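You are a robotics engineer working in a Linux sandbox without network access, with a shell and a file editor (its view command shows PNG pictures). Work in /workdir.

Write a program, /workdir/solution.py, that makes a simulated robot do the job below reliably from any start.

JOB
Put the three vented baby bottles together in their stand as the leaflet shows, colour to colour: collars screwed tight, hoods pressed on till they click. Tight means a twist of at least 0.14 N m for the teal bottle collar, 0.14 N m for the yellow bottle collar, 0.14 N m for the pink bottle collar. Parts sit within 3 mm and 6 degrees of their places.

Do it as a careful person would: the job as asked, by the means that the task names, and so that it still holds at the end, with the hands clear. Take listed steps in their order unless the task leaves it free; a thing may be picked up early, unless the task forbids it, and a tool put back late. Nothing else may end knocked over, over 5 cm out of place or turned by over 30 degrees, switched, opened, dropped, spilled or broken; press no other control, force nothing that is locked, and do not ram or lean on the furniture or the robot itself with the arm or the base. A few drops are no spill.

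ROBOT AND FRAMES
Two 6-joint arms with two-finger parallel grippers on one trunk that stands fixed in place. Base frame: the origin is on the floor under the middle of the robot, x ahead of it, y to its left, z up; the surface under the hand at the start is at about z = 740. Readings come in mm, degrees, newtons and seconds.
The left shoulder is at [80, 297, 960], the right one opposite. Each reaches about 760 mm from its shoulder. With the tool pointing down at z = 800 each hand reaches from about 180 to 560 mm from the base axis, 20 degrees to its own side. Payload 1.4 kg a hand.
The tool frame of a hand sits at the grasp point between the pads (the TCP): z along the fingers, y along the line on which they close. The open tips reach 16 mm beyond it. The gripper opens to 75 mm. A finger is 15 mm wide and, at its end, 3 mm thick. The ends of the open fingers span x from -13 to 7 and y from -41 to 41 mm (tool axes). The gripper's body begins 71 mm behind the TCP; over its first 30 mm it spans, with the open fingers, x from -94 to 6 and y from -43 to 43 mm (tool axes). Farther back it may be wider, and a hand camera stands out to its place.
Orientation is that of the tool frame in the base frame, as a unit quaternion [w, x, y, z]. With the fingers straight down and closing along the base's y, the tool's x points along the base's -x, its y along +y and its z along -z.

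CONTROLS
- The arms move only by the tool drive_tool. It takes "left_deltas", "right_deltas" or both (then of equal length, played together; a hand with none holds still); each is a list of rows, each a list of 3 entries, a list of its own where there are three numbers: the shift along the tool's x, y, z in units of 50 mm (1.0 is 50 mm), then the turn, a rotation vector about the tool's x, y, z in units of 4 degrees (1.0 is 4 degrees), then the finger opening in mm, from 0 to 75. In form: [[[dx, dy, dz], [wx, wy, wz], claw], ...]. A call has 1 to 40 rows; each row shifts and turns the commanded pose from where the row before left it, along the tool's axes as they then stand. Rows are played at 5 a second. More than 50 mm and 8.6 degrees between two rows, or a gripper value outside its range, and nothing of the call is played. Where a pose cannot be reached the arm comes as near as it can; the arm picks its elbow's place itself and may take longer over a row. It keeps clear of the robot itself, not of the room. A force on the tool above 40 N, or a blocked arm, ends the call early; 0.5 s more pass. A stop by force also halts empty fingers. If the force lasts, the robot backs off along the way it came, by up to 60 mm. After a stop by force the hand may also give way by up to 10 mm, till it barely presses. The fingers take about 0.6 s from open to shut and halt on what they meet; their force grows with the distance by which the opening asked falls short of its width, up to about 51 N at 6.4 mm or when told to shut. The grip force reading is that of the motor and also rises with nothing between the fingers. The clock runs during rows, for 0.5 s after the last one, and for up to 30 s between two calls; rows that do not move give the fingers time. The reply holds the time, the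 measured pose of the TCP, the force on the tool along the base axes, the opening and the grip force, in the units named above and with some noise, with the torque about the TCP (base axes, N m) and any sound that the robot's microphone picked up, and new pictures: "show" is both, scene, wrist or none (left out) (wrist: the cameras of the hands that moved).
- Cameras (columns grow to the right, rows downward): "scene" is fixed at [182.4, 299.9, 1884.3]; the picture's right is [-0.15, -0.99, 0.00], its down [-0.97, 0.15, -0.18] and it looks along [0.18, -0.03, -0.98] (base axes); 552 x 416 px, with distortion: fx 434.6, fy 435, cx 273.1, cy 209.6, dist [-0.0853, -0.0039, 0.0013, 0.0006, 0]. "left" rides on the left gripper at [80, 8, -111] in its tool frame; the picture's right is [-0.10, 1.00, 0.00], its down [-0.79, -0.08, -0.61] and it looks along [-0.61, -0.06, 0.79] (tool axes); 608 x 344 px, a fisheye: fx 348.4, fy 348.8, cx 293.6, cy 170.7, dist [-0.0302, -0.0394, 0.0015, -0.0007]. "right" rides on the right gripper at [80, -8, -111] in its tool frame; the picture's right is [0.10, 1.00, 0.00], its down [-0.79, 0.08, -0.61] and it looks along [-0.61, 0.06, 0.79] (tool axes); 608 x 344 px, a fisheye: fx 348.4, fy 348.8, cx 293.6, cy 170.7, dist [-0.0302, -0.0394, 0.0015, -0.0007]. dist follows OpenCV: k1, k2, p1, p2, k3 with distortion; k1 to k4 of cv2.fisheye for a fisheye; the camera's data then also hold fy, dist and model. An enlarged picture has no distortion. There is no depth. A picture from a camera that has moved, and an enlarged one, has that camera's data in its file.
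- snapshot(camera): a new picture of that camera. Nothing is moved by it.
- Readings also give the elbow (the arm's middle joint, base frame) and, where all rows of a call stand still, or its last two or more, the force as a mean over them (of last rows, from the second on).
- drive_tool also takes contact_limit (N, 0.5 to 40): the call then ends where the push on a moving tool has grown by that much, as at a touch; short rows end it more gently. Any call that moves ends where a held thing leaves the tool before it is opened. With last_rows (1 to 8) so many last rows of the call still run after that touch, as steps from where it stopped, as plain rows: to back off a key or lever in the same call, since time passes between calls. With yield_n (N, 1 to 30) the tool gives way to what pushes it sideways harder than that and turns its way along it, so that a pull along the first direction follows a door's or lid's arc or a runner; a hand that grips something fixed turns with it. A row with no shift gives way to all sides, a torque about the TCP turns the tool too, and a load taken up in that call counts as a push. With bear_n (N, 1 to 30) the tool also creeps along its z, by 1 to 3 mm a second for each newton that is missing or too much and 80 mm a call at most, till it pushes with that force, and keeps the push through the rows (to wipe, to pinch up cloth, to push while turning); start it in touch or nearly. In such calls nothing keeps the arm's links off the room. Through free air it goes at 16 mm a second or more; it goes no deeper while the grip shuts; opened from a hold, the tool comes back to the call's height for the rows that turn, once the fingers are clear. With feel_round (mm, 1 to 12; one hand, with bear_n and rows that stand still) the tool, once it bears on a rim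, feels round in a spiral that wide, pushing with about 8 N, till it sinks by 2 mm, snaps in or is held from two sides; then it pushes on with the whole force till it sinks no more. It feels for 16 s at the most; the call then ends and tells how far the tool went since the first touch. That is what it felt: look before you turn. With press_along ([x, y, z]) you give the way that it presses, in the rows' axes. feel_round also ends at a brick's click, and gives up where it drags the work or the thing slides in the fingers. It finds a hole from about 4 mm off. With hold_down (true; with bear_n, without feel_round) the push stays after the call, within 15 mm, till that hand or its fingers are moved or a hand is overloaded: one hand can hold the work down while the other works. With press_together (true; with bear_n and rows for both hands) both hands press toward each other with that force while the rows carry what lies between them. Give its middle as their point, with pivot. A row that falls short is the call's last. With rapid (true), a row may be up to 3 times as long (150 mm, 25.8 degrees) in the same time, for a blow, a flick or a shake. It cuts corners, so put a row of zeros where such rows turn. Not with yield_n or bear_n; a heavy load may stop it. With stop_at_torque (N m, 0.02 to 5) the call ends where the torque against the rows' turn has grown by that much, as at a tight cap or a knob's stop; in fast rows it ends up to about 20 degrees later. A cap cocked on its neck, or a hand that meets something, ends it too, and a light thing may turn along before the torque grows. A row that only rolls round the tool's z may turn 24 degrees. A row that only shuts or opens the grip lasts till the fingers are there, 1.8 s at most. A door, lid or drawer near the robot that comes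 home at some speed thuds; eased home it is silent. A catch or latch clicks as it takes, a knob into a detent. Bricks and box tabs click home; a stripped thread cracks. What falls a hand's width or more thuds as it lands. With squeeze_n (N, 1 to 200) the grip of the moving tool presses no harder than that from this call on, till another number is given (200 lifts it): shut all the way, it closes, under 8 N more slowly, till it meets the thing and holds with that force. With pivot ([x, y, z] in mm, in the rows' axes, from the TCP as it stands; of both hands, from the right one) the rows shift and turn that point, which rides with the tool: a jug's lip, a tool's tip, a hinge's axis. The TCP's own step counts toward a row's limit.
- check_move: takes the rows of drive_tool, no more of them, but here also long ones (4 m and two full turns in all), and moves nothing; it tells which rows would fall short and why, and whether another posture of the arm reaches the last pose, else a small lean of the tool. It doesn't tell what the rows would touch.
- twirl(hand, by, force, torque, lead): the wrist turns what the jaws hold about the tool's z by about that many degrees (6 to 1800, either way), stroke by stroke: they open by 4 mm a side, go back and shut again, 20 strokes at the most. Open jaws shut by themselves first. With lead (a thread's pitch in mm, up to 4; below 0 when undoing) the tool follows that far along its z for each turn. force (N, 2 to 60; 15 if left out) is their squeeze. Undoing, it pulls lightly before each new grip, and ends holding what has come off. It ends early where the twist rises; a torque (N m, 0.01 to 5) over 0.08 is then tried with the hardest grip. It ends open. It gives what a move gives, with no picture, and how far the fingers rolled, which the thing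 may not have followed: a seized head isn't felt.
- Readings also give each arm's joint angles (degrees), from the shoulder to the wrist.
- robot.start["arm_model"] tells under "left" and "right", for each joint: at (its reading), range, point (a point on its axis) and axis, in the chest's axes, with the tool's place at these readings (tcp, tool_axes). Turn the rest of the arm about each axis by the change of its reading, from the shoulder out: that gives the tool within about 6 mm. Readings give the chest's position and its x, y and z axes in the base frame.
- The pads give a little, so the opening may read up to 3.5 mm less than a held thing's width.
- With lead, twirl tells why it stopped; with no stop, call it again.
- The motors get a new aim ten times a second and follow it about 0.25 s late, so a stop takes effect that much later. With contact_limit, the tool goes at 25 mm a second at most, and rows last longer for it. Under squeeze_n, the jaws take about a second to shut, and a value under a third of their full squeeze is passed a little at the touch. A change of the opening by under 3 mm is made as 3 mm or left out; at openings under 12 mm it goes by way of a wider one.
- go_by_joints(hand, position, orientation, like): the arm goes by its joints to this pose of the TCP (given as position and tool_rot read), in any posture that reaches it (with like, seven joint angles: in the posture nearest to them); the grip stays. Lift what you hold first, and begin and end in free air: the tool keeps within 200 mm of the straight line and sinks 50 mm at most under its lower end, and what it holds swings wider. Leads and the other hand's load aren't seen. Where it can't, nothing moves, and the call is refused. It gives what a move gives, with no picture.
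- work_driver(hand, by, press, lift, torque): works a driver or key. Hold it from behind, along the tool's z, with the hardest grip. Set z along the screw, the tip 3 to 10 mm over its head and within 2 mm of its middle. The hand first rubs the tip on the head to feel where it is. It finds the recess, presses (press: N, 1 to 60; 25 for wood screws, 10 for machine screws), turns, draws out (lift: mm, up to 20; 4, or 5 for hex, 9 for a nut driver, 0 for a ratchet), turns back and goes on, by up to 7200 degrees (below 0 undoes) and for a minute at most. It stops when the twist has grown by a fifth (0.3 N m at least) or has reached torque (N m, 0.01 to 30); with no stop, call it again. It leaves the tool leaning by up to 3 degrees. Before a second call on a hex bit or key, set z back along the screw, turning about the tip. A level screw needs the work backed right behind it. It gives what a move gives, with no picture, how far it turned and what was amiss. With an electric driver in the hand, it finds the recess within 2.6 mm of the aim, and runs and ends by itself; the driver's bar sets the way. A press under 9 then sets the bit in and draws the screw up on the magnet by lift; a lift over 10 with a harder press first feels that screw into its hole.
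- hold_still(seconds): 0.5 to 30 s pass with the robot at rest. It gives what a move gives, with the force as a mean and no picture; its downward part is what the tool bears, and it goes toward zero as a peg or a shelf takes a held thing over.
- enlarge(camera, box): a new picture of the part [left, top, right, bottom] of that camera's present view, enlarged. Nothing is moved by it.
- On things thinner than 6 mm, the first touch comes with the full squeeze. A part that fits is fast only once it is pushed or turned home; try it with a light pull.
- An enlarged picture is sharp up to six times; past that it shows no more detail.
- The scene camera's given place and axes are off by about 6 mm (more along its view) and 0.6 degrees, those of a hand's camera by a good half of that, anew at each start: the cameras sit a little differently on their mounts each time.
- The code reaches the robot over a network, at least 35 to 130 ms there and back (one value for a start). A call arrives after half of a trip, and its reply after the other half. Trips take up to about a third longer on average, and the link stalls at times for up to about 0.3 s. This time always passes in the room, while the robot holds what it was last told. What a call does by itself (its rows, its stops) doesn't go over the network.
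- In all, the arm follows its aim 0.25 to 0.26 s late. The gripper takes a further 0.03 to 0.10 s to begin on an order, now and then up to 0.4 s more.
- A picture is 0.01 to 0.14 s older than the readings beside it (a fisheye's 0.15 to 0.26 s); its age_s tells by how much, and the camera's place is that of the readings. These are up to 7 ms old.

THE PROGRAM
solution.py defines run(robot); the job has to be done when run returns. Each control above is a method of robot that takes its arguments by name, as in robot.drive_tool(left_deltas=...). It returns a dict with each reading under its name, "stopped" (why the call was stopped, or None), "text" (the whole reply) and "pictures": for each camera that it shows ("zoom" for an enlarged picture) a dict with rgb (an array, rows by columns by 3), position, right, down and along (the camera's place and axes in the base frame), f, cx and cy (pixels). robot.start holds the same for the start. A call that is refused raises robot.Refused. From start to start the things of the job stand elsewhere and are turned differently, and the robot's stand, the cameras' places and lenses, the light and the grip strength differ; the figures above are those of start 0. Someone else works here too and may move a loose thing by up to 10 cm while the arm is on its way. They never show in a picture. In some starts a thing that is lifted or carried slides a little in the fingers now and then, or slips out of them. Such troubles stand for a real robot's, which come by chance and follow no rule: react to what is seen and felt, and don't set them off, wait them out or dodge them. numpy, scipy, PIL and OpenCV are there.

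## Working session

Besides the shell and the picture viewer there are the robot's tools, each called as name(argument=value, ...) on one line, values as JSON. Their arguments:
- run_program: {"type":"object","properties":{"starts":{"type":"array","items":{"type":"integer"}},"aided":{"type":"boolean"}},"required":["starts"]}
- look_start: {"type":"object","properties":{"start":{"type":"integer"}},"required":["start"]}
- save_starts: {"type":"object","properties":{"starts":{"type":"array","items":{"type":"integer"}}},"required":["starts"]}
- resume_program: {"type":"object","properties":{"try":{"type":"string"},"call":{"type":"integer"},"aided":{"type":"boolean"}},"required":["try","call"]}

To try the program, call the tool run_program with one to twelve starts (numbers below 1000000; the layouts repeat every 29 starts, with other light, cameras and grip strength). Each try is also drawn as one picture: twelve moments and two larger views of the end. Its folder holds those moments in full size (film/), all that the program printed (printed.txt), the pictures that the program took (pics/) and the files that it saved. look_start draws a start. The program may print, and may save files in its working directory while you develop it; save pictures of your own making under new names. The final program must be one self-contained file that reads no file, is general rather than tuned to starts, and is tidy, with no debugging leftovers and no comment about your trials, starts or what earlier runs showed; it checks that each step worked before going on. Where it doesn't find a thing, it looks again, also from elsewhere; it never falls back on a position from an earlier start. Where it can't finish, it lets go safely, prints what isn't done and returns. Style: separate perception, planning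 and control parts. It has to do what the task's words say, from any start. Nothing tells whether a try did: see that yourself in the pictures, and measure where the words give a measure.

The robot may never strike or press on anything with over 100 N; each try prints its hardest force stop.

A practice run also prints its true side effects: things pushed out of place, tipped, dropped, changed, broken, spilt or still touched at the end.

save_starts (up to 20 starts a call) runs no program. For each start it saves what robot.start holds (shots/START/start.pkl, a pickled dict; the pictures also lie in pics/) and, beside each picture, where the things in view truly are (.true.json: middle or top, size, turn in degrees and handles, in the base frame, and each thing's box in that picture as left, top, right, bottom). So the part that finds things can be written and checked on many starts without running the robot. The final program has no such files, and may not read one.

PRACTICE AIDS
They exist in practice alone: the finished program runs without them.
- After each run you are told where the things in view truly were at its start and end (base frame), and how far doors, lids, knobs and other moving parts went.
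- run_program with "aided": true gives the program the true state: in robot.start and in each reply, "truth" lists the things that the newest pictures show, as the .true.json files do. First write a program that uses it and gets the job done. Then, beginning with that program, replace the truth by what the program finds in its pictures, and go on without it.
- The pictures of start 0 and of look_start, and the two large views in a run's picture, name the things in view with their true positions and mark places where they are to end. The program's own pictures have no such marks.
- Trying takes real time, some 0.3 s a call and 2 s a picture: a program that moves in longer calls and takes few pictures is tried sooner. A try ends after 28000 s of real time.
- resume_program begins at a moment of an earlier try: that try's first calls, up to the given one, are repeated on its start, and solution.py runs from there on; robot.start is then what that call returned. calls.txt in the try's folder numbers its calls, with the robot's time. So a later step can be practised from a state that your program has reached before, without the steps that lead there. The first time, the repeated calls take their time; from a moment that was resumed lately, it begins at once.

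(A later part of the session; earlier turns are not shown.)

run_program(starts=[47410,970622,670585,270280,623373,711212,279097,933596])

```text
start 47410: the program ran to its end; ended at 1460 s after 706 calls; force stops 0; side effects: none; picture: runs/084_start47410/film.png
truly, at the start (base frame, mm): bottle stand middle [421.0, 103.0, 756.0], turned -5.0 degrees; teal vented bottle middle [476.0, 573.0, 794.0], turned -157.0 degrees; vent tube middle [733.0, 425.0, 783.0], turned 113.0 degrees; latex teat middle [423.0, -29.0, 760.0], turned -16.0 degrees; yellow vented bottle middle [386.0, 232.0, 794.0], turned -164.0 degrees; vent tube middle [481.0, 224.0, 783.0], turned 50.0 degrees; latex teat middle [297.0, -119.0, 760.0], turned 69.0 degrees; pink vented bottle middle [477.0, 336.0, 794.0], turned -109.0 degrees; vent tube middle [441.0, 497.0, 783.0], turned 78.0 degrees; latex teat middle [375.0, -98.0, 760.0], turned 26.0 degrees; teal bottle collar middle [598.0, -196.0, 750.0], turned 80.0 degrees; teal teat hood middle [685.0, -298.0, 762.0], turned -87.0 degrees; yellow bottle collar middle [576.0, -121.0, 750.0], turned -13.0 degrees; yellow teat hood middle [590.0, -347.0, 762.0], turned 144.0 degrees; pink bottle collar middle [422.0, -322.0, 750.0], turned -51.0 degrees; pink teat hood middle [438.0, -190.0, 762.0], turned 84.0 degrees
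truly, at the end (base frame, mm): bottle stand middle [421.0, 103.0, 756.0], turned -5.0 degrees; teal vented bottle middle [341.0, 109.0, 802.0], turned 104.0 degrees; vent tube middle [342.0, 109.0, 827.0], turned -10.0 degrees; latex teat middle [421.0, 103.0, 878.0], turned -102.0 degrees; yellow vented bottle middle [421.0, 102.0, 802.0], turned 143.0 degrees; vent tube middle [500.0, 95.0, 827.0], turned 1.0 degrees; latex teat middle [342.0, 108.0, 878.0], turned -12.0 degrees; pink vented bottle middle [500.0, 96.0, 802.0], turned -176.0 degrees; vent tube middle [422.0, 102.0, 827.0], turned -40.0 degrees; teal bottle collar middle [341.0, 109.0, 854.0], turned -147.0 degrees; teal teat hood middle [341.0, 109.0, 881.0], turned -44.0 degrees; yellow bottle collar middle [421.0, 102.0, 855.0], turned 123.0 degrees; yellow teat hood middle [421.0, 102.0, 881.0], turned 174.0 degrees; pink bottle collar middle [500.0, 96.0, 855.0], turned 134.0 degrees; pink teat hood middle [500.0, 96.0, 881.0], turned 108.0 degrees
All three bottles are put together.

start 970622: the program ran to its end; ended at 1851 s after 889 calls; force stops 0; side effects: none; picture: runs/084_start970622/film.png
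truly, at the start (base frame, mm): bottle stand middle [538.0, 178.0, 756.0], turned -91.0 degrees; teal vented bottle middle [453.0, 485.0, 794.0], turned -63.0 degrees; vent tube middle [582.0, 532.0, 798.0], turned 29.0 degrees; latex teat middle [365.0, 43.0, 760.0], turned 27.0 degrees; yellow vented bottle middle [361.0, 143.0, 794.0], turned -25.0 degrees; vent tube middle [705.0, 506.0, 783.0], turned -23.0 degrees; latex teat middle [496.0, -94.0, 760.0], turned -40.0 degrees; pink vented bottle middle [400.0, 269.0, 794.0], turned 96.0 degrees; vent tube middle [445.0, 132.0, 783.0], turned -79.0 degrees; latex teat middle [491.0, -16.0, 760.0], turned -150.0 degrees; teal bottle collar middle [686.0, 44.0, 750.0], turned 13.0 degrees; teal teat hood middle [682.0, 133.0, 762.0], turned 153.0 degrees; yellow bottle collar middle [354.0, -147.0, 750.0], turned 139.0 degrees; yellow teat hood middle [765.0, -197.0, 762.0], turned 47.0 degrees; pink bottle collar middle [447.0, -164.0, 750.0], turned -89.0 degrees; pink teat hood middle [619.0, -75.0, 762.0], turned 128.0 degrees
truly, at the end (base frame, mm): bottle stand middle [538.0, 178.0, 756.0], turned -91.0 degrees; teal vented bottle middle [539.0, 258.0, 802.0], turned -152.0 degrees; vent tube middle [538.0, 178.0, 827.0], turned -115.0 degrees; latex teat middle [539.0, 258.0, 878.0], turned -10.0 degrees; yellow vented bottle middle [537.0, 178.0, 802.0], turned -156.0 degrees; vent tube middle [537.0, 97.0, 827.0], turned -91.0 degrees; pink vented bottle middle [537.0, 97.0, 802.0], turned 2.0 degrees; vent tube middle [539.0, 259.0, 827.0], turned -129.0 degrees; teal bottle collar middle [539.0, 258.0, 855.0], turned 176.0 degrees; teal teat hood middle [539.0, 258.0, 881.0], turned -146.0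 degrees; yellow bottle collar middle [537.0, 178.0, 855.0], turned -72.0 degrees; yellow teat hood middle [537.0, 178.0, 881.0], turned 118.0 degrees; pink bottle collar middle [537.0, 97.0, 855.0], turned 94.0 degrees; pink teat hood middle [537.0, 97.0, 881.0], turned 145.0 degrees
Trying again: the vent doesn't sit right.
Trying again: the fingers missed the yellow collar and stopped 1 mm apart.
All three bottles are put together.

start 670585: the program ran to its end; ended at 2018 s after 946 calls; force stops 0; side effects: none; picture: runs/084_start670585/film.png
truly, at the start (base frame, mm): bottle stand middle [626.0, 160.0, 756.0], turned -84.0 degrees; teal vented bottle middle [454.0, 459.0, 794.0], turned 58.0 degrees; vent tube middle [479.0, 303.0, 783.0], turned 139.0 degrees; latex teat middle [412.0, -36.0, 760.0], turned 118.0 degrees; yellow vented bottle middle [391.0, 271.0, 794.0], turned 117.0 degrees; vent tube middle [481.0, 235.0, 783.0], turned 85.0 degrees; latex teat middle [519.0, 8.0, 760.0], turned 24.0 degrees; pink vented bottle middle [500.0, 376.0, 794.0], turned -2.0 degrees; vent tube middle [479.0, 598.0, 783.0], turned -130.0 degrees; latex teat middle [395.0, 144.0, 760.0], turned -105.0 degrees; teal bottle collar middle [413.0, -152.0, 750.0], turned 29.0 degrees; teal teat hood middle [565.0, -75.0, 762.0], turned 174.0 degrees; yellow bottle collar middle [485.0, 170.0, 750.0], turned -174.0 degrees; yellow teat hood middle [658.0, -37.0, 762.0], turned -155.0 degrees; pink bottle collar middle [750.0, -184.0, 750.0], turned -128.0 degrees; pink teat hood middle [418.0, -277.0, 762.0], turned 31.0 degrees
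truly, at the end (base frame, mm): bottle stand middle [625.0, 160.0, 756.0], turned -84.0 degrees; teal vented bottle middle [616.0, 240.0, 802.0], turned -78.0 degrees; vent tube middle [635.0, 81.0, 827.0], turned 106.0 degrees; latex teat middle [617.0, 240.0, 878.0], turned 55.0 degrees; yellow vented bottle middle [625.0, 161.0, 802.0], turned 13.0 degrees; vent tube middle [616.0, 240.0, 827.0], turned 3.0 degrees; pink vented bottle middle [634.0, 81.0, 802.0], turned -72.0 degrees; vent tube middle [625.0, 160.0, 827.0], turned 88.0 degrees; latex teat middle [634.0, 82.0, 878.0], turned -129.0 degrees; teal bottle collar middle [616.0, 240.0, 855.0], turned 169.0 degrees; teal teat hood middle [616.0, 240.0, 881.0], turned -155.0 degrees; yellow bottle collar middle [625.0, 161.0, 855.0], turned -60.0 degrees; yellow teat hood middle [625.0, 161.0, 881.0], turned -108.0 degrees; pink bottle collar middle [634.0, 81.0, 855.0], turned 72.0 degrees; pink teat hood middle [634.0, 81.0, 881.0], turned 91.0 degrees
All three bottles are put together.

start 270280: the program ran to its end; ended at 2114 s after 804 calls; force stops 0; side effects: none; picture: runs/084_start270280/film.png
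truly, at the start (base frame, mm): bottle stand middle [444.0, 245.0, 756.0], turned 85.0 degrees; teal vented bottle middle [423.0, 639.0, 794.0], turned 60.0 degrees; vent tube middle [626.0, 656.0, 783.0], turned 173.0 degrees; latex teat middle [300.0, 27.0, 760.0], turned 37.0 degrees; yellow vented bottle middle [299.0, 465.0, 794.0], turned 74.0 degrees; vent tube middle [582.0, 455.0, 783.0], turned 102.0 degrees; latex teat middle [329.0, 170.0, 760.0], turned -167.0 degrees; pink vented bottle middle [424.0, 497.0, 794.0], turned -78.0 degrees; vent tube middle [335.0, 330.0, 783.0], turned -121.0 degrees; latex teat middle [255.0, 128.0, 760.0], turned 61.0 degrees; teal bottle collar middle [252.0, -136.0, 750.0], turned -161.0 degrees; teal teat hood middle [594.0, 290.0, 762.0], turned -146.0 degrees; yellow bottle collar middle [385.0, 6.0, 750.0], turned -10.0 degrees; yellow teat hood middle [650.0, 23.0, 762.0], turned 76.0 degrees; pink bottle collar middle [436.0, -94.0, 750.0], turned -128.0 degrees; pink teat hood middle [570.0, 56.0, 762.0], turned -10.0 degrees
truly, at the end (base frame, mm): bottle stand middle [444.0, 245.0, 756.0], turned 85.0 degrees; teal vented bottle middle [437.0, 165.0, 802.0], turned -47.0 degrees; vent tube middle [626.0, 656.0, 783.0], turned 173.0 degrees; latex teat middle [300.0, 27.0, 760.0], turned 37.0 degrees; yellow vented bottle middle [444.0, 245.0, 802.0], turned -19.0 degrees; vent tube middle [443.0, 246.0, 827.0], turned 93.0 degrees; latex teat middle [329.0, 170.0, 760.0], turned -167.0 degrees; pink vented bottle middle [451.0, 324.0, 802.0], turned -66.0 degrees; vent tube middle [451.0, 324.0, 827.0], turned -118.0 degrees; latex teat middle [255.0, 128.0, 760.0], turned 61.0 degrees; teal bottle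 collar middle [252.0, -136.0, 750.0], turned -161.0 degrees; teal teat hood middle [594.0, 290.0, 762.0], turned -146.0 degrees; yellow bottle collar middle [385.0, 6.0, 750.0], turned -10.0 degrees; yellow teat hood middle [650.0, 23.0, 762.0], turned 76.0 degrees; pink bottle collar middle [436.0, -94.0, 750.0], turned -128.0 degrees; pink teat hood middle [570.0, 56.0, 762.0], turned -10.0 degrees
Trying again: the vent is not to be seen in front of the hand.
Trying again: the vent is not to be seen in front of the hand.
Trying again: the vent is not to be seen in front of the hand.
Trying again: the vent is not to be seen in front of the hand.
Trying again: the vent is not to be seen in front of the hand.
Trying again: the vent is not to be seen in front of the hand.
Trying again: the vent is not to be seen in front of the hand.
Trying again: the vent is not to be seen in front of the hand.
Trying again: the vent is not to be seen in front of the hand.
Trying again: the vent is not to be seen in front of the hand.
Trying again: the vent is not to be seen in front of the hand.
Trying again: the vent is not to be seen in front of the hand.
Trying again: the vent is not to be seen in front of the hand.
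Trying again: the vent is not to be seen in front of the hand.
Trying again: the vent is not to be seen in front of the hand.
Trying again: the vent is not to be seen in front of the hand.
Trying again: the vent is not to be seen in front of the hand.
Trying again: the vent is not to be seen in front of the hand.
Trying again: the vent is not to be seen in front of the hand.
Trying again: the vent is not to be seen in front of the hand.
Trying again: the vent is not to be seen in front of the hand.
Trying again: the vent is not to be seen in front of the hand.
Trying again: the vent is not to be seen in front of the hand.
Trying again: there is no way to take the vent where it seems to be.
Trying again: there is no way to take the vent where it seems to be.
Trying again: there is no way to take the vent where it seems to be.
Stopping: the vents take too many tries.
Not done: teal vent, teal teat, yellow teat, pink teat, teal collar, yellow collar, pink collar, teal hood, yellow hood, pink hood.

start 623373: the program ran to its end; ended at 1820 s after 887 calls; force stops 0; side effects: none; picture: runs/084_start623373/film.png
truly, at the start (base frame, mm): bottle stand middle [626.0, 160.0, 756.0], turned -84.0 degrees; teal vented bottle middle [454.0, 459.0, 794.0], turned 58.0 degrees; vent tube middle [479.0, 303.0, 783.0], turned 139.0 degrees; latex teat middle [412.0, -36.0, 760.0], turned 118.0 degrees; yellow vented bottle middle [391.0, 271.0, 794.0], turned 117.0 degrees; vent tube middle [481.0, 235.0, 783.0], turned 85.0 degrees; latex teat middle [519.0, 8.0, 760.0], turned 24.0 degrees; pink vented bottle middle [500.0, 376.0, 794.0], turned -2.0 degrees; vent tube middle [479.0, 598.0, 783.0], turned -130.0 degrees; latex teat middle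 [395.0, 144.0, 760.0], turned -105.0 degrees; teal bottle collar middle [413.0, -152.0, 750.0], turned 29.0 degrees; teal teat hood middle [565.0, -75.0, 762.0], turned 174.0 degrees; yellow bottle collar middle [485.0, 170.0, 750.0], turned -174.0 degrees; yellow teat hood middle [658.0, -37.0, 762.0], turned -155.0 degrees; pink bottle collar middle [750.0, -184.0, 750.0], turned -128.0 degrees; pink teat hood middle [418.0, -277.0, 762.0], turned 31.0 degrees
truly, at the end (base frame, mm): bottle stand middle [625.0, 160.0, 756.0], turned -84.0 degrees; teal vented bottle middle [616.0, 239.0, 802.0], turned -81.0 degrees; vent tube middle [633.0, 81.0, 827.0], turned 37.0 degrees; yellow vented bottle middle [625.0, 160.0, 802.0], turned 21.0 degrees; vent tube middle [616.0, 239.0, 827.0], turned 6.0 degrees; pink vented bottle middle [633.0, 81.0, 802.0], turned -122.0 degrees; vent tube middle [625.0, 161.0, 827.0], turned 105.0 degrees; teal bottle collar middle [616.0, 239.0, 855.0], turned 165.0 degrees; teal teat hood middle [616.0, 239.0, 881.0], turned 178.0 degrees; yellow bottle collar middle [625.0, 160.0, 855.0], turned -59.0 degrees; yellow teat hood middle [625.0, 160.0, 881.0], turned -101.0 degrees; pink bottle collar middle [633.0, 81.0, 855.0], turned 22.0 degrees; pink teat hood middle [633.0, 81.0, 881.0], turned 85.0 degrees
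All three bottles are put together.

start 711212: the program ran to its end; ended at 1587 s after 753 calls; force stops 0; side effects: none; picture: runs/084_start711212/film.png
truly, at the start (base frame, mm): bottle stand middle [499.0, -73.0, 756.0], turned -130.0 degrees; teal vented bottle middle [654.0, 292.0, 794.0], turned 163.0 degrees; vent tube middle [439.0, 311.0, 783.0], turned 28.0 degrees; latex teat middle [266.0, 128.0, 760.0], turned 101.0 degrees; yellow vented bottle middle [378.0, 178.0, 794.0], turned 15.0 degrees; vent tube middle [296.0, 324.0, 783.0], turned -78.0 degrees; latex teat middle [279.0, -277.0, 760.0], turned -63.0 degrees; pink vented bottle middle [509.0, 105.0, 794.0], turned 175.0 degrees; vent tube middle [235.0, 206.0, 783.0], turned -72.0 degrees; latex teat middle [289.0, -49.0, 760.0], turned -172.0 degrees; teal bottle collar middle [450.0, -310.0, 750.0], turned 67.0 degrees; teal teat hood middle [266.0, -362.0, 762.0], turned 52.0 degrees; yellow bottle collar middle [564.0, -260.0, 750.0], turned -35.0 degrees; yellow teat hood middle [605.0, -378.0, 762.0], turned 47.0 degrees; pink bottle collar middle [458.0, -451.0, 750.0], turned 15.0 degrees; pink teat hood middle [263.0, -198.0, 762.0], turned -3.0 degrees
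truly, at the end (base frame, mm): bottle stand middle [499.0, -73.0, 756.0], turned -131.0 degrees; teal vented bottle middle [551.0, -11.0, 802.0], turned 85.0 degrees; vent tube middle [551.0, -11.0, 827.0], turned -70.0 degrees; latex teat middle [552.0, -11.0, 878.0], turned -20.0 degrees; yellow vented bottle middle [499.0, -73.0, 802.0], turned -57.0 degrees; vent tube middle [446.0, -133.0, 827.0], turned -145.0 degrees; latex teat middle [446.0, -133.0, 878.0], turned -174.0 degrees; pink vented bottle middle [446.0, -133.0, 802.0], turned 89.0 degrees; vent tube middle [499.0, -74.0, 827.0], turned 167.0 degrees; latex teat middle [499.0, -74.0, 878.0], turned 94.0 degrees; teal bottle collar middle [551.0, -11.0, 855.0], turned -132.0 degrees; teal teat hood middle [551.0, -11.0, 881.0], turned 163.0 degrees; yellow bottle collar middle [499.0, -73.0, 855.0], turned 123.0 degrees; yellow teat hood middle [499.0, -73.0, 881.0], turned 71.0 degrees; pink bottle collar middle [446.0, -133.0, 855.0], turned 168.0 degrees; pink teat hood middle [446.0, -133.0, 881.0], turned -53.0 degrees
Trying again: the yellow hood is not to be seen in front of the hand.
All three bottles are put together.

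start 279097: the program ran to its end; ended at 1478 s after 690 calls; force stops 0; side effects: none; picture: runs/084_start279097/film.png
truly, at the start (base frame, mm): bottle stand middle [420.0, 99.0, 756.0], turned -90.0 degrees; teal vented bottle middle [270.0, 411.0, 794.0], turned 73.0 degrees; vent tube middle [239.0, 213.0, 783.0], turned -145.0 degrees; latex teat middle [189.0, -92.0, 760.0], turned 125.0 degrees; yellow vented bottle middle [534.0, 137.0, 794.0], turned -63.0 degrees; vent tube middle [262.0, 341.0, 783.0], turned -13.0 degrees; latex teat middle [539.0, -253.0, 760.0], turned -170.0 degrees; pink vented bottle middle [363.0, 427.0, 794.0], turned -89.0 degrees; vent tube middle [491.0, 500.0, 783.0], turned -174.0 degrees; latex teat middle [225.0, 103.0, 760.0], turned 77.0 degrees; teal bottle collar middle [296.0, -234.0, 750.0], turned -119.0 degrees; teal teat hood middle [558.0, -140.0, 762.0], turned 178.0 degrees; yellow bottle collar middle [281.0, -26.0, 750.0], turned -59.0 degrees; yellow teat hood middle [484.0, -387.0, 762.0], turned 41.0 degrees; pink bottle collar middle [319.0, -361.0, 750.0], turned 34.0 degrees; pink teat hood middle [528.0, 2.0, 762.0], turned 87.0 degrees
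truly, at the end (base frame, mm): bottle stand middle [418.0, 99.0, 756.0], turned -91.0 degrees; teal vented bottle middle [419.0, 179.0, 802.0], turned -31.0 degrees; vent tube middle [418.0, 19.0, 827.0], turned 124.0 degrees; latex teat middle [419.0, 19.0, 878.0], turned 40.0 degrees; yellow vented bottle middle [418.0, 99.0, 802.0], turned -171.0 degrees; vent tube middle [418.0, 179.0, 827.0], turned -82.0 degrees; latex teat middle [418.0, 99.0, 878.0], turned 156.0 degrees; pink vented bottle middle [418.0, 19.0, 802.0], turned 133.0 degrees; vent tube middle [419.0, 99.0, 827.0], turned 54.0 degrees; latex teat middle [418.0, 179.0, 878.0], turned 71.0 degrees; teal bottle collar middle [419.0, 179.0, 855.0], turned -2.0 degrees; teal teat hood middle [419.0, 179.0, 881.0], turned -140.0 degrees; yellow bottle collar middle [418.0, 99.0, 855.0], turned 53.0 degrees; yellow teat hood middle [418.0, 99.0, 881.0], turned 108.0 degrees; pink bottle collar middle [418.0, 19.0, 855.0], turned -101.0 degrees; pink teat hood middle [418.0, 19.0, 881.0], turned 69.0 degrees
All three bottles are put together.

start 933596: the program ran to its end; ended at 1594 s after 753 calls; force stops 0; side effects: none; picture: runs/084_start933596/film.png
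truly, at the start (base frame, mm): bottle stand middle [486.0, 85.0, 756.0], turned -93.0 degrees; teal vented bottle middle [481.0, 455.0, 794.0], turned -100.0 degrees; vent tube middle [373.0, 195.0, 783.0], turned 98.0 degrees; latex teat middle [401.0, -123.0, 760.0], turned -13.0 degrees; yellow vented bottle middle [456.0, 294.0, 794.0], turned -103.0 degrees; vent tube middle [599.0, 123.0, 783.0], turned 145.0 degrees; latex teat middle [356.0, 65.0, 760.0], turned -97.0 degrees; pink vented bottle middle [618.0, 210.0, 794.0], turned 42.0 degrees; vent tube middle [625.0, 325.0, 783.0], turned 72.0 degrees; latex teat middle [583.0, -219.0, 760.0], turned 4.0 degrees; teal bottle collar middle [446.0, -250.0, 750.0], turned -101.0 degrees; teal teat hood middle [502.0, -86.0, 762.0], turned 178.0 degrees; yellow bottle collar middle [440.0, -342.0, 750.0], turned 104.0 degrees; yellow teat hood middle [342.0, -233.0, 762.0], turned 81.0 degrees; pink bottle collar middle [592.0, -86.0, 750.0], turned -175.0 degrees; pink teat hood middle [650.0, -263.0, 762.0], turned -8.0 degrees
truly, at the end (base frame, mm): bottle stand middle [485.0, 85.0, 756.0], turned -93.0 degrees; teal vented bottle middle [489.0, 166.0, 802.0], turned 166.0 degrees; vent tube middle [490.0, 166.0, 827.0], turned 30.0 degrees; latex teat middle [484.0, 85.0, 878.0], turned -52.0 degrees; yellow vented bottle middle [485.0, 85.0, 802.0], turned 142.0 degrees; vent tube middle [484.0, 85.0, 827.0], turned 98.0 degrees; latex teat middle [490.0, 166.0, 878.0], turned -154.0 degrees; pink vented bottle middle [481.0, 6.0, 802.0], turned -41.0 degrees; vent tube middle [482.0, 5.0, 827.0], turned -5.0 degrees; teal bottle collar middle [489.0, 166.0, 855.0], turned 93.0 degrees; teal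 teat hood middle [489.0, 166.0, 881.0], turned 152.0 degrees; yellow bottle collar middle [485.0, 85.0, 855.0], turned -75.0 degrees; yellow teat hood middle [485.0, 85.0, 881.0], turned 83.0 degrees; pink bottle collar middle [481.0, 6.0, 855.0], turned -11.0 degrees; pink teat hood middle [481.0, 6.0, 881.0], turned 31.0 degrees
All three bottles are put together.
```

```bash
cd /workdir; md5sum solution.py old/final_084.py; ls runs/084_start270280 | head -30; cat runs/084_start270280/printed.txt | head -40; ls runs/084_start270280/pics | wc -l; wc -l runs/084_start270280/calls.txt; ls src
```

```text
62c44403f11f200eecf381f713a1fc9e  solution.py
62c44403f11f200eecf381f713a1fc9e  old/final_084.py
calls.txt
film
film.png
pics
printed.txt
solution.py
Trying again: the vent is not to be seen in front of the hand.
Trying again: the vent is not to be seen in front of the hand.
Trying again: the vent is not to be seen in front of the hand.
Trying again: the vent is not to be seen in front of the hand.
Trying again: the vent is not to be seen in front of the hand.
Trying again: the vent is not to be seen in front of the hand.
Trying again: the vent is not to be seen in front of the hand.
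Trying again: the vent is not to be seen in front of the hand.
Trying again: the vent is not to be seen in front of the hand.
Trying again: the vent is not to be seen in front of the hand.
Trying again: the vent is not to be seen in front of the hand.
Trying again: the vent is not to be seen in front of the hand.
Trying again: the vent is not to be seen in front of the hand.
Trying again: the vent is not to be seen in front of the hand.
Trying again: the vent is not to be seen in front of the hand.
Trying again: the vent is not to be seen in front of the hand.
Trying again: the vent is not to be seen in front of the hand.
Trying again: the vent is not to be seen in front of the hand.
Trying again: the vent is not to be seen in front of the hand.
Trying again: the vent is not to be seen in front of the hand.
Trying again: the vent is not to be seen in front of the hand.
Trying again: the vent is not to be seen in front of the hand.
Trying again: the vent is not to be seen in front of the hand.
Trying again: there is no way to take the vent where it seems to be.
Trying again: there is no way to take the vent where it seems to be.
Trying again: there is no way to take the vent where it seems to be.
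Stopping: the vents take too many tries.
Not done: teal vent, teal teat, yellow teat, pink teat, teal collar, yellow collar, pink collar, teal hood, yellow hood, pink hood.
800
804 runs/084_start270280/calls.txt
a_geometry.py
b_vision.py
c_finding.py
d_atlas.py
e_eyes.py
f_planning.py
g_control.py
h_job.py
```

```bash
cd /workdir; grep -n "def reach_for" -A110 src/*.py | cut -d- -f3- | cut -c1-140
```

```text
src/h_job.py:60:    def reach_for(self, arm, part, held, axes):
        """Brings the open fingers round a part; returns the part as measured on the way."""
        tcp, axes = carrying(held, part, axes)
        arm.grip(opening_for(part))
        self.go(arm, arm.model.joints(tcp - APPROACH * axes[:, 2], axes))
        self.eyes.doubt([part])
        seen = self.eyes.locate(self.eyes.look(arm, toppled=not stands(part)), part, sway_of(part), faint=True)
        if seen is None:
            self.eyes.forget(part)
            raise Setback(f"the {part} is not to be seen in front of the hand")
        tcp, axes = carrying(held, seen, axes)
        may_stray = stretch(arm.model.joints(tcp, axes)) > (0 if on_its_tip(part) else 0.5)
        for short in (32, 12) if may_stray else ():
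            arm.glide(tcp - short * axes[:, 2] + 1.5 * UP, axes)
            seen, _ = self.sight_again(arm, seen, held, not stands(part))
            tcp, axes = carrying(held, seen, axes)
        arm.glide(tcp + 1.5 * UP, axes)
        arm.settle(PINCH, tcp + axes @ PINCH, 1.8, 1.5)
        for _ in range(3):
            seen, surprise = self.sight_again(arm, seen, held, not stands(part))
            arm.settle(PINCH, seen.at(pinched_at(held)), 3.0, 2.8)
            if surprise < 6:
                break
        if on_its_tip(part):
            self.level_with(arm, seen.at(pinched_at(held)))
        return seen

    def sight_again(self, arm, part, held, toppled):
        """Measures a part right in front of the fingers; returns it and how far it was from where it was thought."""
        in_tool = part.within(*arm.pose())
        view = self.eyes.look(arm, toppled=toppled)
        expected = in_tool.carried(*arm.pose())
        seen = self.eyes.relocate(view, expected, pinched_at(held))
        return seen, np.linalg.norm(seen.foot - expected.foot)

    def level_with(self, arm, knob):
        """A vent's knob is short: the fingers may close on it only when they are at its very height."""
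        for _ in range(3):
            if abs((knob - arm.where(PINCH))[2]) > 1.7:
                arm.settle(PINCH, knob, 1.1, 1.0)

    def close_on(self, arm, part):
        how = HANDLING[part.kind]
        arm.grip(how.width + 7)
        arm.grip(0, how.squeeze)
        if not self.grips(arm, part):
            raise Setback(f"the fingers missed the {part} and stopped {arm.gap:.0f} mm apart")

    def grips(self, arm, part):
        return arm.claw == 0 and HANDLING[part.kind].least < arm.gap < HANDLING[part.kind].width + 5

    def leave(self, arm, part):
        """Opens the fingers and draws them back along themselves."""
        arm.grip(opening_for(part))
        arm.held = None
        tcp, axes = arm.pose()
        arm.glide(tcp - APPROACH * axes[:, 2] + 2 * UP, axes)

    def pick(self, move, well=None):
        """Picks up a loose part, or the top one out of a well."""
        self.last_grip = move.side, move.held
        arm, part = self.use(move.side), move.part
        _, axes = self.planner.stance(arm.side, move.held, part)
        self.inspect(arm, well or part, arm.model.joints(*carrying(move.held, part, axes)))
        part = well.contents()[-1] if well else part
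        if part.colour != move.held.colour:
            raise Setback(f"the {move.held} has turned out to be {part.colour}")
        cost, axes = self.planner.stance(arm.side, move.held, part)
        if cost > min(move.cost + Planner.DIRECT, Planner.HOPELESS):
            raise Setback(f"the {part} needs another grip")
        seen = self.reach_for(arm, part, move.held, axes)
        self.close_on(arm, part)
        tcp, axes = arm.pose()
        arm.held = arm.taken = centred(seen.within(tcp, axes))
        self.tries_with_grip = 0
        if well:
            well.stack.pop()
        self.eyes.forget(part)
        arm.glide(tcp + way_out(part, axes), axes)
        return arm

    def put_down(self, arm, spot):
        """Stands the held part on the table."""
        _, axes = self.planner.stance(arm.side, arm.held, spot)
        for height in (70, 14):
            tcp, axes = carrying(arm.held, spot.moved(spot.foot + height * UP), axes)
            if height == 70:
                self.go(arm, arm.model.joints(tcp, axes))
            else:
                arm.glide(tcp, axes)
            self.eyes.refit_held(self.eyes.look(arm), arm)
        arm.glide(*carrying(arm.held, spot.moved(spot.foot - 2.5 * UP), axes), pace=5)
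        xy = arm.where(arm.held.foot)[:2]
        part = spot.moved(np.r_[xy, TABLE], UP) if comes_to_stand(spot) else spot.moved(np.r_[xy, spot.foot[2]])
        self.last_handled = arm, part
        self.leave(arm, part)
        self.eyes.note(part, 3, (2, 2, 0.3) if stands(spot) else (4, 4, 0.3))

    def sight_seat(self, arm, well):
        """Measures the held part and, if the picture has room for it, its seat; returns the seat."""
        view = self.eyes.look(arm)
        if not (self.grips(arm, arm.held) and self.eyes.refit_held(view, arm)):
            raise Setback(f"the {arm.held} is not to be seen in the fingers")
        if well not in self.eyes.merits:
            raise Setback(f"the {well} is not where it was")
        return self.eyes.seat(view, well, arm.held)

    def insert(self, arm, well):
        """Sets the held part into a well, or onto what the well holds."""
        self.tries_with_grip += 1
        how = HANDLING[arm.held.kind]
```

```bash
cd /workdir; cat src/e_eyes.py
```

```text
# ======================================================================================
# Perception, part 4: taking pictures and keeping track of every part.
# ======================================================================================

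INVENTORY = [(kind, colour) for kind in ("well", "collar", "hood") for colour in COLOURS] \
    + [(kind, None) for kind in ("bottle", "vent", "teat")] * 3

Handling = collections.namedtuple("Handling", "grip width least squeeze seat entry narrow mouth slack capture")
Handling.__doc__ = """How a part is held and where it goes.

grip, width: the height at which it is pinched and its width there; least: the narrowest gap that still holds it;
squeeze: the force on it (N); seat: the height of its foot in the stand;
entry: how far above that it is clear of what lies below; narrow: how far above that the close fit begins;
mouth: the height on the part of the rim that enters that fit;
slack: how much too high it may seem and be home (a collar may hang on the teat's bulb till it is run down);
capture: from how far aside it slips home by itself when it is let go or pressed.
"""
HANDLING = {"bottle": Handling(64.0, 52.0, 35, 25, 8.0, 24.0, 22.0, 0.0, 5.0, 0),
            "vent": Handling(86.2, 14.0, 4, 15, 44.0, 72.0, 4.0, 68.0, 1.8, 0),
            "teat": Handling(10.5, 30.4, 16, 8, 118.0, 13.0, 2.5, 0.0, 1.8, 1.3),
            "collar": Handling(9.5, 49.0, 35, 25, 109.0, 49.0, 8.0, 0.0, 6.2, 0),
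            "capped": Handling(105.5, 49.0, 35, 35, 8.0, 24.0, 22.0, 0.0, 5.0, 0),
            "hood": Handling(13.0, 50.5, 35, 30, 120.0, 38.0, 3.0, 0.0, 2.0, 2.3)}
RESTS_ON = {"bottle": None, "vent": "bottle", "teat": "vent", "collar": "teat", "capped": None, "hood": "capped"}

DOUBTED = 0.5

Sighting = collections.namedtuple("Sighting", "misfit part")


def top_of(well):
    return well.stack[-1].kind if well.stack else None


def takes(well, part):
    """Whether a part is the one that goes into a well next."""
    return part.kind != "well" and part.colour in (None, well.colour) and RESTS_ON[part.kind] == top_of(well)


def misfit(part, seat, squeezed=False):
    """How badly a part sits on its seat; under 1 is good. In the fingers it may hover a little above it."""
    how = HANDLING[part.kind]
    above, aside = (part.at(how.mouth) - seat.at(how.mouth))[2], flat_distance(part.at(how.mouth), seat.foot)
    slack = 4.2 if squeezed and aside < how.capture else how.slack
    tilt = angle_between(part.axis, UP) / ((4.5 if squeezed else 3.8) * DEG)
    return max(above / slack, aside / (8.0 if how.narrow > 20 else 3.5), tilt)


def pinched_at(held):
    """The height at which a part, given in the tool's frame, is between the fingertips."""
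    return (PINCH - held.foot) @ held.axis


def nearer_to(seen, expected, height, eye, share, most):
    """A picture tells distance poorly: a part moved along its ray by a share of the way to its expected distance."""
    ray = unit(seen.at(height) - eye)
    return seen.moved(seen.foot + ray * np.clip(share * (expected.at(height) - seen.at(height)) @ ray, -most, most))


def at_likely_distance(seen, expected, height, eye):
    """A held part, moved along its ray to agree with how it was taken, give or take a slide downward."""
    ray, off = unit(seen.at(height) - eye), seen.at(height) - expected.at(height)
    weights, trust = np.array([0.8, 0.8, 2.0]) ** -2, 1.6 ** -2
    step = -(off * weights) @ ray / ((ray * weights) @ ray + trust)
    return seen.moved(seen.foot + step * ray) if (off + step * ray) ** 2 @ weights + trust * step ** 2 < 8 else seen


class Eyes:
    """Knows what is where: the loose parts and wells (in the atlas), what the wells hold, and the fixtures."""

    def __init__(self, robot, arms, atlas):
        self.robot, self.arms, self.atlas = robot, arms, atlas
        self.stacks = {colour: [] for colour in COLOURS}
        self.inventory = list(INVENTORY)
        self.slabs, self.merits, self.confirmed = [], {}, []
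        self.thorough = False

    def known(self, kind, colour=None):
        """The loose parts or wells of a kind, the surest first."""
        bodies = [body for body in self.atlas.bodies if body.kind == kind and colour in (None, body.colour)]
        return sorted(bodies, key=lambda body: -self.merits[body])

    def well(self, colour):
        return next(iter(self.known("well", colour)), None)

    def held(self):
        return [arm.held.carried(*arm.pose()) for arm in self.arms.values() if arm.held]

    def stacked(self, least_merit=0):
        return [part for well in self.known("well") if self.merits[well] > least_merit for part in well.contents()]

    def lying_on(self, well):
        """Loose parts that have come to rest askew in a well or on what it holds."""
        return [body for body in self.atlas.bodies
                if body.kind != "well" and self.merits[body] > 1 and flat_distance(body.middle(), well.foot) < 22]

    def things(self):
        return self.atlas.bodies + self.stacked() + self.slabs

    def note(self, body, merit=1.0, spread=(30, 30, 0.3)):
        if body.kind == "well":
            body.stack = self.stacks[body.colour]
        self.atlas.add(body, spread)
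        self.merits[body] = merit

    def doubt(self, bodies):
        """Has these parts count as missing, so that the next views are searched for them."""
        self.merits.update({body: DOUBTED for body in bodies if body in self.merits})

    def forget(self, body):
        if body in self.merits:
            self.atlas.remove(body)
            del self.merits[body]

    def patterns(self, entries):
        return [Body(kind, colour, np.zeros(3), stack=self.stacks[colour] if kind == "well" else ())
                for kind, colour in dict.fromkeys(entries)]

    def missing(self):
        """Patterns of the parts that haven't been seen in one place at least twice."""
        present = [body for body in self.atlas.bodies if self.merits[body] > 1]
        present += [part for stack in self.stacks.values() for part in stack] + self.held()
        return self.patterns((kind, colour) for kind, colour in self.inventory if self.inventory.count((kind, colour))
                             > sum(body.kind == kind and colour in (None, body.colour) for body in present))

    def unite(self, colour):
        """From now on a bottle and what is screwed onto it count as one part."""
        for entry in (("bottle", None), ("vent", None), ("teat", None), ("collar", colour)):
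            self.inventory.remove(entry)
        self.inventory.append(("capped", colour))
        self.stacks[colour][:] = [Body("capped", colour, self.stacks[colour][0].foot)]

    def scene_view(self):
        """The scene camera's picture of the table, put together from enlarged tiles."""
        whole = View(self.robot.start["pictures"]["scene"])
        corners = whole.project(list(itertools.product((150, 480, 820), (-550, 100, 750), (TABLE, TABLE + 120))))
        low, high = np.maximum(corners.min(0), 0), np.minimum(corners.max(0), whole.size)
        cuts = [np.linspace(a, b, int((b - a) / 220) + 2) for a, b in zip(low, high)]
        boxes = [np.clip([left - 8, top - 8, right + 8, bottom + 8], 0, np.tile(whole.size, 2))
                 for left, right in zip(cuts[0], cuts[0][1:]) for top, bottom in zip(cuts[1], cuts[1][1:])]
        view = View(mosaic([self.robot.enlarge(camera="scene", box=box.astype(int).tolist())["pictures"]["zoom"]
                            for box in boxes]))
        return view, SceneCamera(view)

    def hand_view(self, arm, calibrate):
        picture = self.robot.snapshot(camera=arm.side)["pictures"][arm.side]
        if calibrate:
            self.atlas.learn_mount(arm.side, picture, arm.gap)
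        return View(picture), HandCamera(arm.side, arm.q, arm.slack)

    def look(self, arm=None, survey=False, toppled=False):
        """Takes a picture with a hand's camera or the scene's and brings the knowledge up to date by it."""
        view, camera = self.hand_view(arm, survey) if arm else self.scene_view()
        view.eye, view.axes = camera.pose(self.atlas.state[Atlas.COLUMNS[camera.name]])
        if arm:
            hide_fingers(view, *arm.pose(), arm.gap)
        self.atlas.orient(view, camera, self.things() + self.held())
        self.confirmed = self.review(view, camera, 10 if arm and not survey else 30)
        wanted = self.patterns(self.inventory) if survey else self.missing()
        if wanted:
            self.discover(view, camera, wanted, toppled)
        if toppled:
            self.search_seats(view)
        return view

    def review(self, view, camera, most):
        """Learns from the parts that are where they were, and forgets those where the bare table shows."""
        screens = self.things() + self.held()
        confirmed = self.atlas.learn(view, camera, screens, most)
        for body in self.atlas.landmarks(view):
            others = besides(screens, body)
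            if body in confirmed and not miscoloured(view, body, others):
                self.merits[body] += 1
                if body.kind == "bottle":
                    body.colour = band_colour(view, body, others) or body.colour
            elif body in confirmed or (colour_share(view, body, others, view.palette().maps["table"]) or 0) > 0.7:
                self.forget(body)
        return [body for body in confirmed if body in self.merits]

    def discover(self, view, camera, wanted, toppled):
        """Searches a view for parts; a find takes the place of a like part that wasn't confirmed in that spot."""
        doubtful = besides(self.atlas.landmarks(view), *self.confirmed)
        known = besides(self.atlas.bodies, *doubtful) + self.stacked(DOUBTED) + self.held()
        manners = [upright] + [fallen] * toppled + [leaning] * (toppled and self.thorough)
        found, new = find_parts(Plan([view]), wanted, known, self.slabs, manners), []
        for body, merit in found.items():
            rivals = [other for other in doubtful if other in self.merits and material(other) == material(body)
                      and overlap_in(view, body, other)]
            if self.ruled_out(body, rivals):
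                continue
            if body.kind == "bottle":
                body.colour = band_colour(view, body, known + besides(found, body))
            for rival in rivals:
                self.forget(rival)
                if rival.kind == body.kind and body.colour in (None, rival.colour):
                    rival.foot, rival.axis, body = body.foot, body.axis, rival
            self.note(body, merit, (30, 30, 0.3 if stands(body) else 2))
            new.append(body)
        if any(body.kind == "well" for body in new):  # the stand has moved, so its other wells have too
            for well in [well for well in self.known("well") if self.merits[well] == DOUBTED]:
                self.forget(well)
        self.confirmed += self.atlas.learn(view, camera, self.things() + self.held(), among=new)

    def ruled_out(self, find, rivals):
        """Whether a find is at odds with what is known: in a sure part's place, or a well far from the stand."""
        far = [well for well in self.known("well") if find.kind == "well" and flat_distance(well.foot, find.foot) > 200]
        return (any(self.merits[body] > 2.5 for body in rivals + far)
                or any(clash(find, body) for body in besides(self.atlas.bodies, *rivals)))

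    def screens(self, part):
        """All things but the one that stands for this part."""
        return [thing for thing in self.things() + self.held() if not (
            isinstance(thing, Body) and thing.kind == part.kind and np.allclose(thing.foot, part.foot, atol=20))]

    def locate(self, view, guess, sway=0.0, spread=(3, 3, 2), faint=False):
        """A close measurement of a part that is about where it is thought to be, or None if it doesn't show there.

        With faint, a weak outline will do where it has the right colour within.
        """
        others = self.screens(guess)
        near, far = (Fit(view, start, others, spread, sway) for start in (guess, confirm(view, guess, others)[1]))
        fit = far if far.quality > near.quality + 0.1 else near
        needed = 0.3 if faint and has_its_colour(view, fit.body, others) else 0.5
        return fit.body if fit.quality > needed and fit.count >= 25 else None

    def relocate(self, view, part, height):
        """A part between the open fingers, moved to where the view shows its point at this height."""
        for steps, needed in ((range(-6, 7, 2), 0.55), (range(-15, 16, 3), 0.68)):
            shifts = np.array(list(itertools.product(steps, repeat=3)))
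            fit = seek(view, part, self.screens(part), [np.zeros(3)], shifts, (3, 3, 3), height)
            if fit.quality >= needed and fit.count >= 25:
                step = nearer_to(fit.body, part, height, view.eye, 0.5, 1.5).at(height) - part.at(height)
                return part.moved(part.foot + step)
        return part

    def seat(self, view, well, part):
        """Where a part belongs in a well, going by the bottle under it where the view shows that."""
        base = well.contents()[0] if well.stack and part.kind not in ("bottle", "capped") else well
        seen = self.locate(view, base, spread=(1.5, 1.5, 1)) or base
        return part.moved(seen.at(HANDLING[part.kind].seat - (base.foot - well.foot)[2]), UP)

    def find_on_seat(self, view, seat):
        """The part that is on a seat, askew or not, or None."""
        others = self.screens(seat)
        turns = [np.zeros(3)] + [tilt * DEG * heading(k * 45 * DEG) for tilt in (9, 18) for k in range(8)]
        shifts = np.array(list(itertools.product((-4, -2, 0, 2, 4), (-4, -2, 0, 2, 4), np.arange(-4, 13, 1.5))))
        fit = seek(view, seat, others, turns, shifts, (2, 2, 3), HANDLING[seat.kind].mouth)
        needed = 0.55 if has_its_colour(view, fit.body, others) else 0.75
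        return fit.body if fit.quality > needed and fit.count >= 25 else None

    def audit(self, view, well):
        """The top part in a well as a view shows it and how badly it sits, or None if it doesn't show."""
        seat = self.seat(view, well, well.stack[-1])
        seen = self.find_on_seat(view, seat)
        if seen is None:
            return None
        seen = nearer_to(seen, seat, HANDLING[seat.kind].mouth, view.eye, 1, 2.8)
        return Sighting(misfit(seen, seat), seen)

    def collar_height(self, view, well):
        """How high over the well's foot a view shows the collar's foot; infinite if it doesn't show."""
        bottle, *_, collar = well.contents()
        bottle, collar = self.locate(view, bottle), self.locate(view, collar.moved(collar.at(-3)), 2 * DEG)
        return well.stack[0].foot[2] + (collar.foot - bottle.foot)[2] if bottle and collar else np.inf

    def search_seats(self, view):
        """Notes as loose any missing part that has dropped onto its seat."""
        for well, part in itertools.product(self.known("well"), self.missing()):
            if takes(well, part):
                seen = self.find_on_seat(view, self.seat(view, well, part))
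                if seen and not any(body.kind == seen.kind and clash(body, seen) for body in self.atlas.bodies):
                    self.note(seen, 0.9, (2, 2, 2))

    def refit_held(self, view, arm):
        """Measures how a part sits in the fingers, where it may have slid or swung; tells whether it shows there."""
        tcp, axes = arm.pose()
        across, give = axes[:, 1], max(1 - arm.gap / HANDLING["teat"].width, 0) * (arm.held.kind == "teat")

        def around(held):
            part, slides = held.carried(tcp, axes), itertools.product(np.arange(-24, 6.1, 1.2), (-4, -2, 0, 2, 4))
            return seek(view, part, self.things(), np.arange(-50, 51, 5)[:, None] * DEG * across,
                        np.array(list(slides)) @ [part.axis, np.cross(across, part.axis)], (1, 1, 2),
                        pinched_at(held), np.eye(3) - give * np.outer(across, across))

        fit = around(arm.held)
        if fit.quality < 0.6 and arm.held is not arm.taken:
            fit = max(fit, around(arm.taken), key=lambda choice: choice.quality + 0.1 * (choice is fit))
        if fit.quality > 0.5:
            seen = at_likely_distance(fit.body, arm.taken.carried(tcp, axes), pinched_at(arm.held), view.eye)
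            arm.held = seen.within(tcp, axes)
        return fit.quality > 0.33
```

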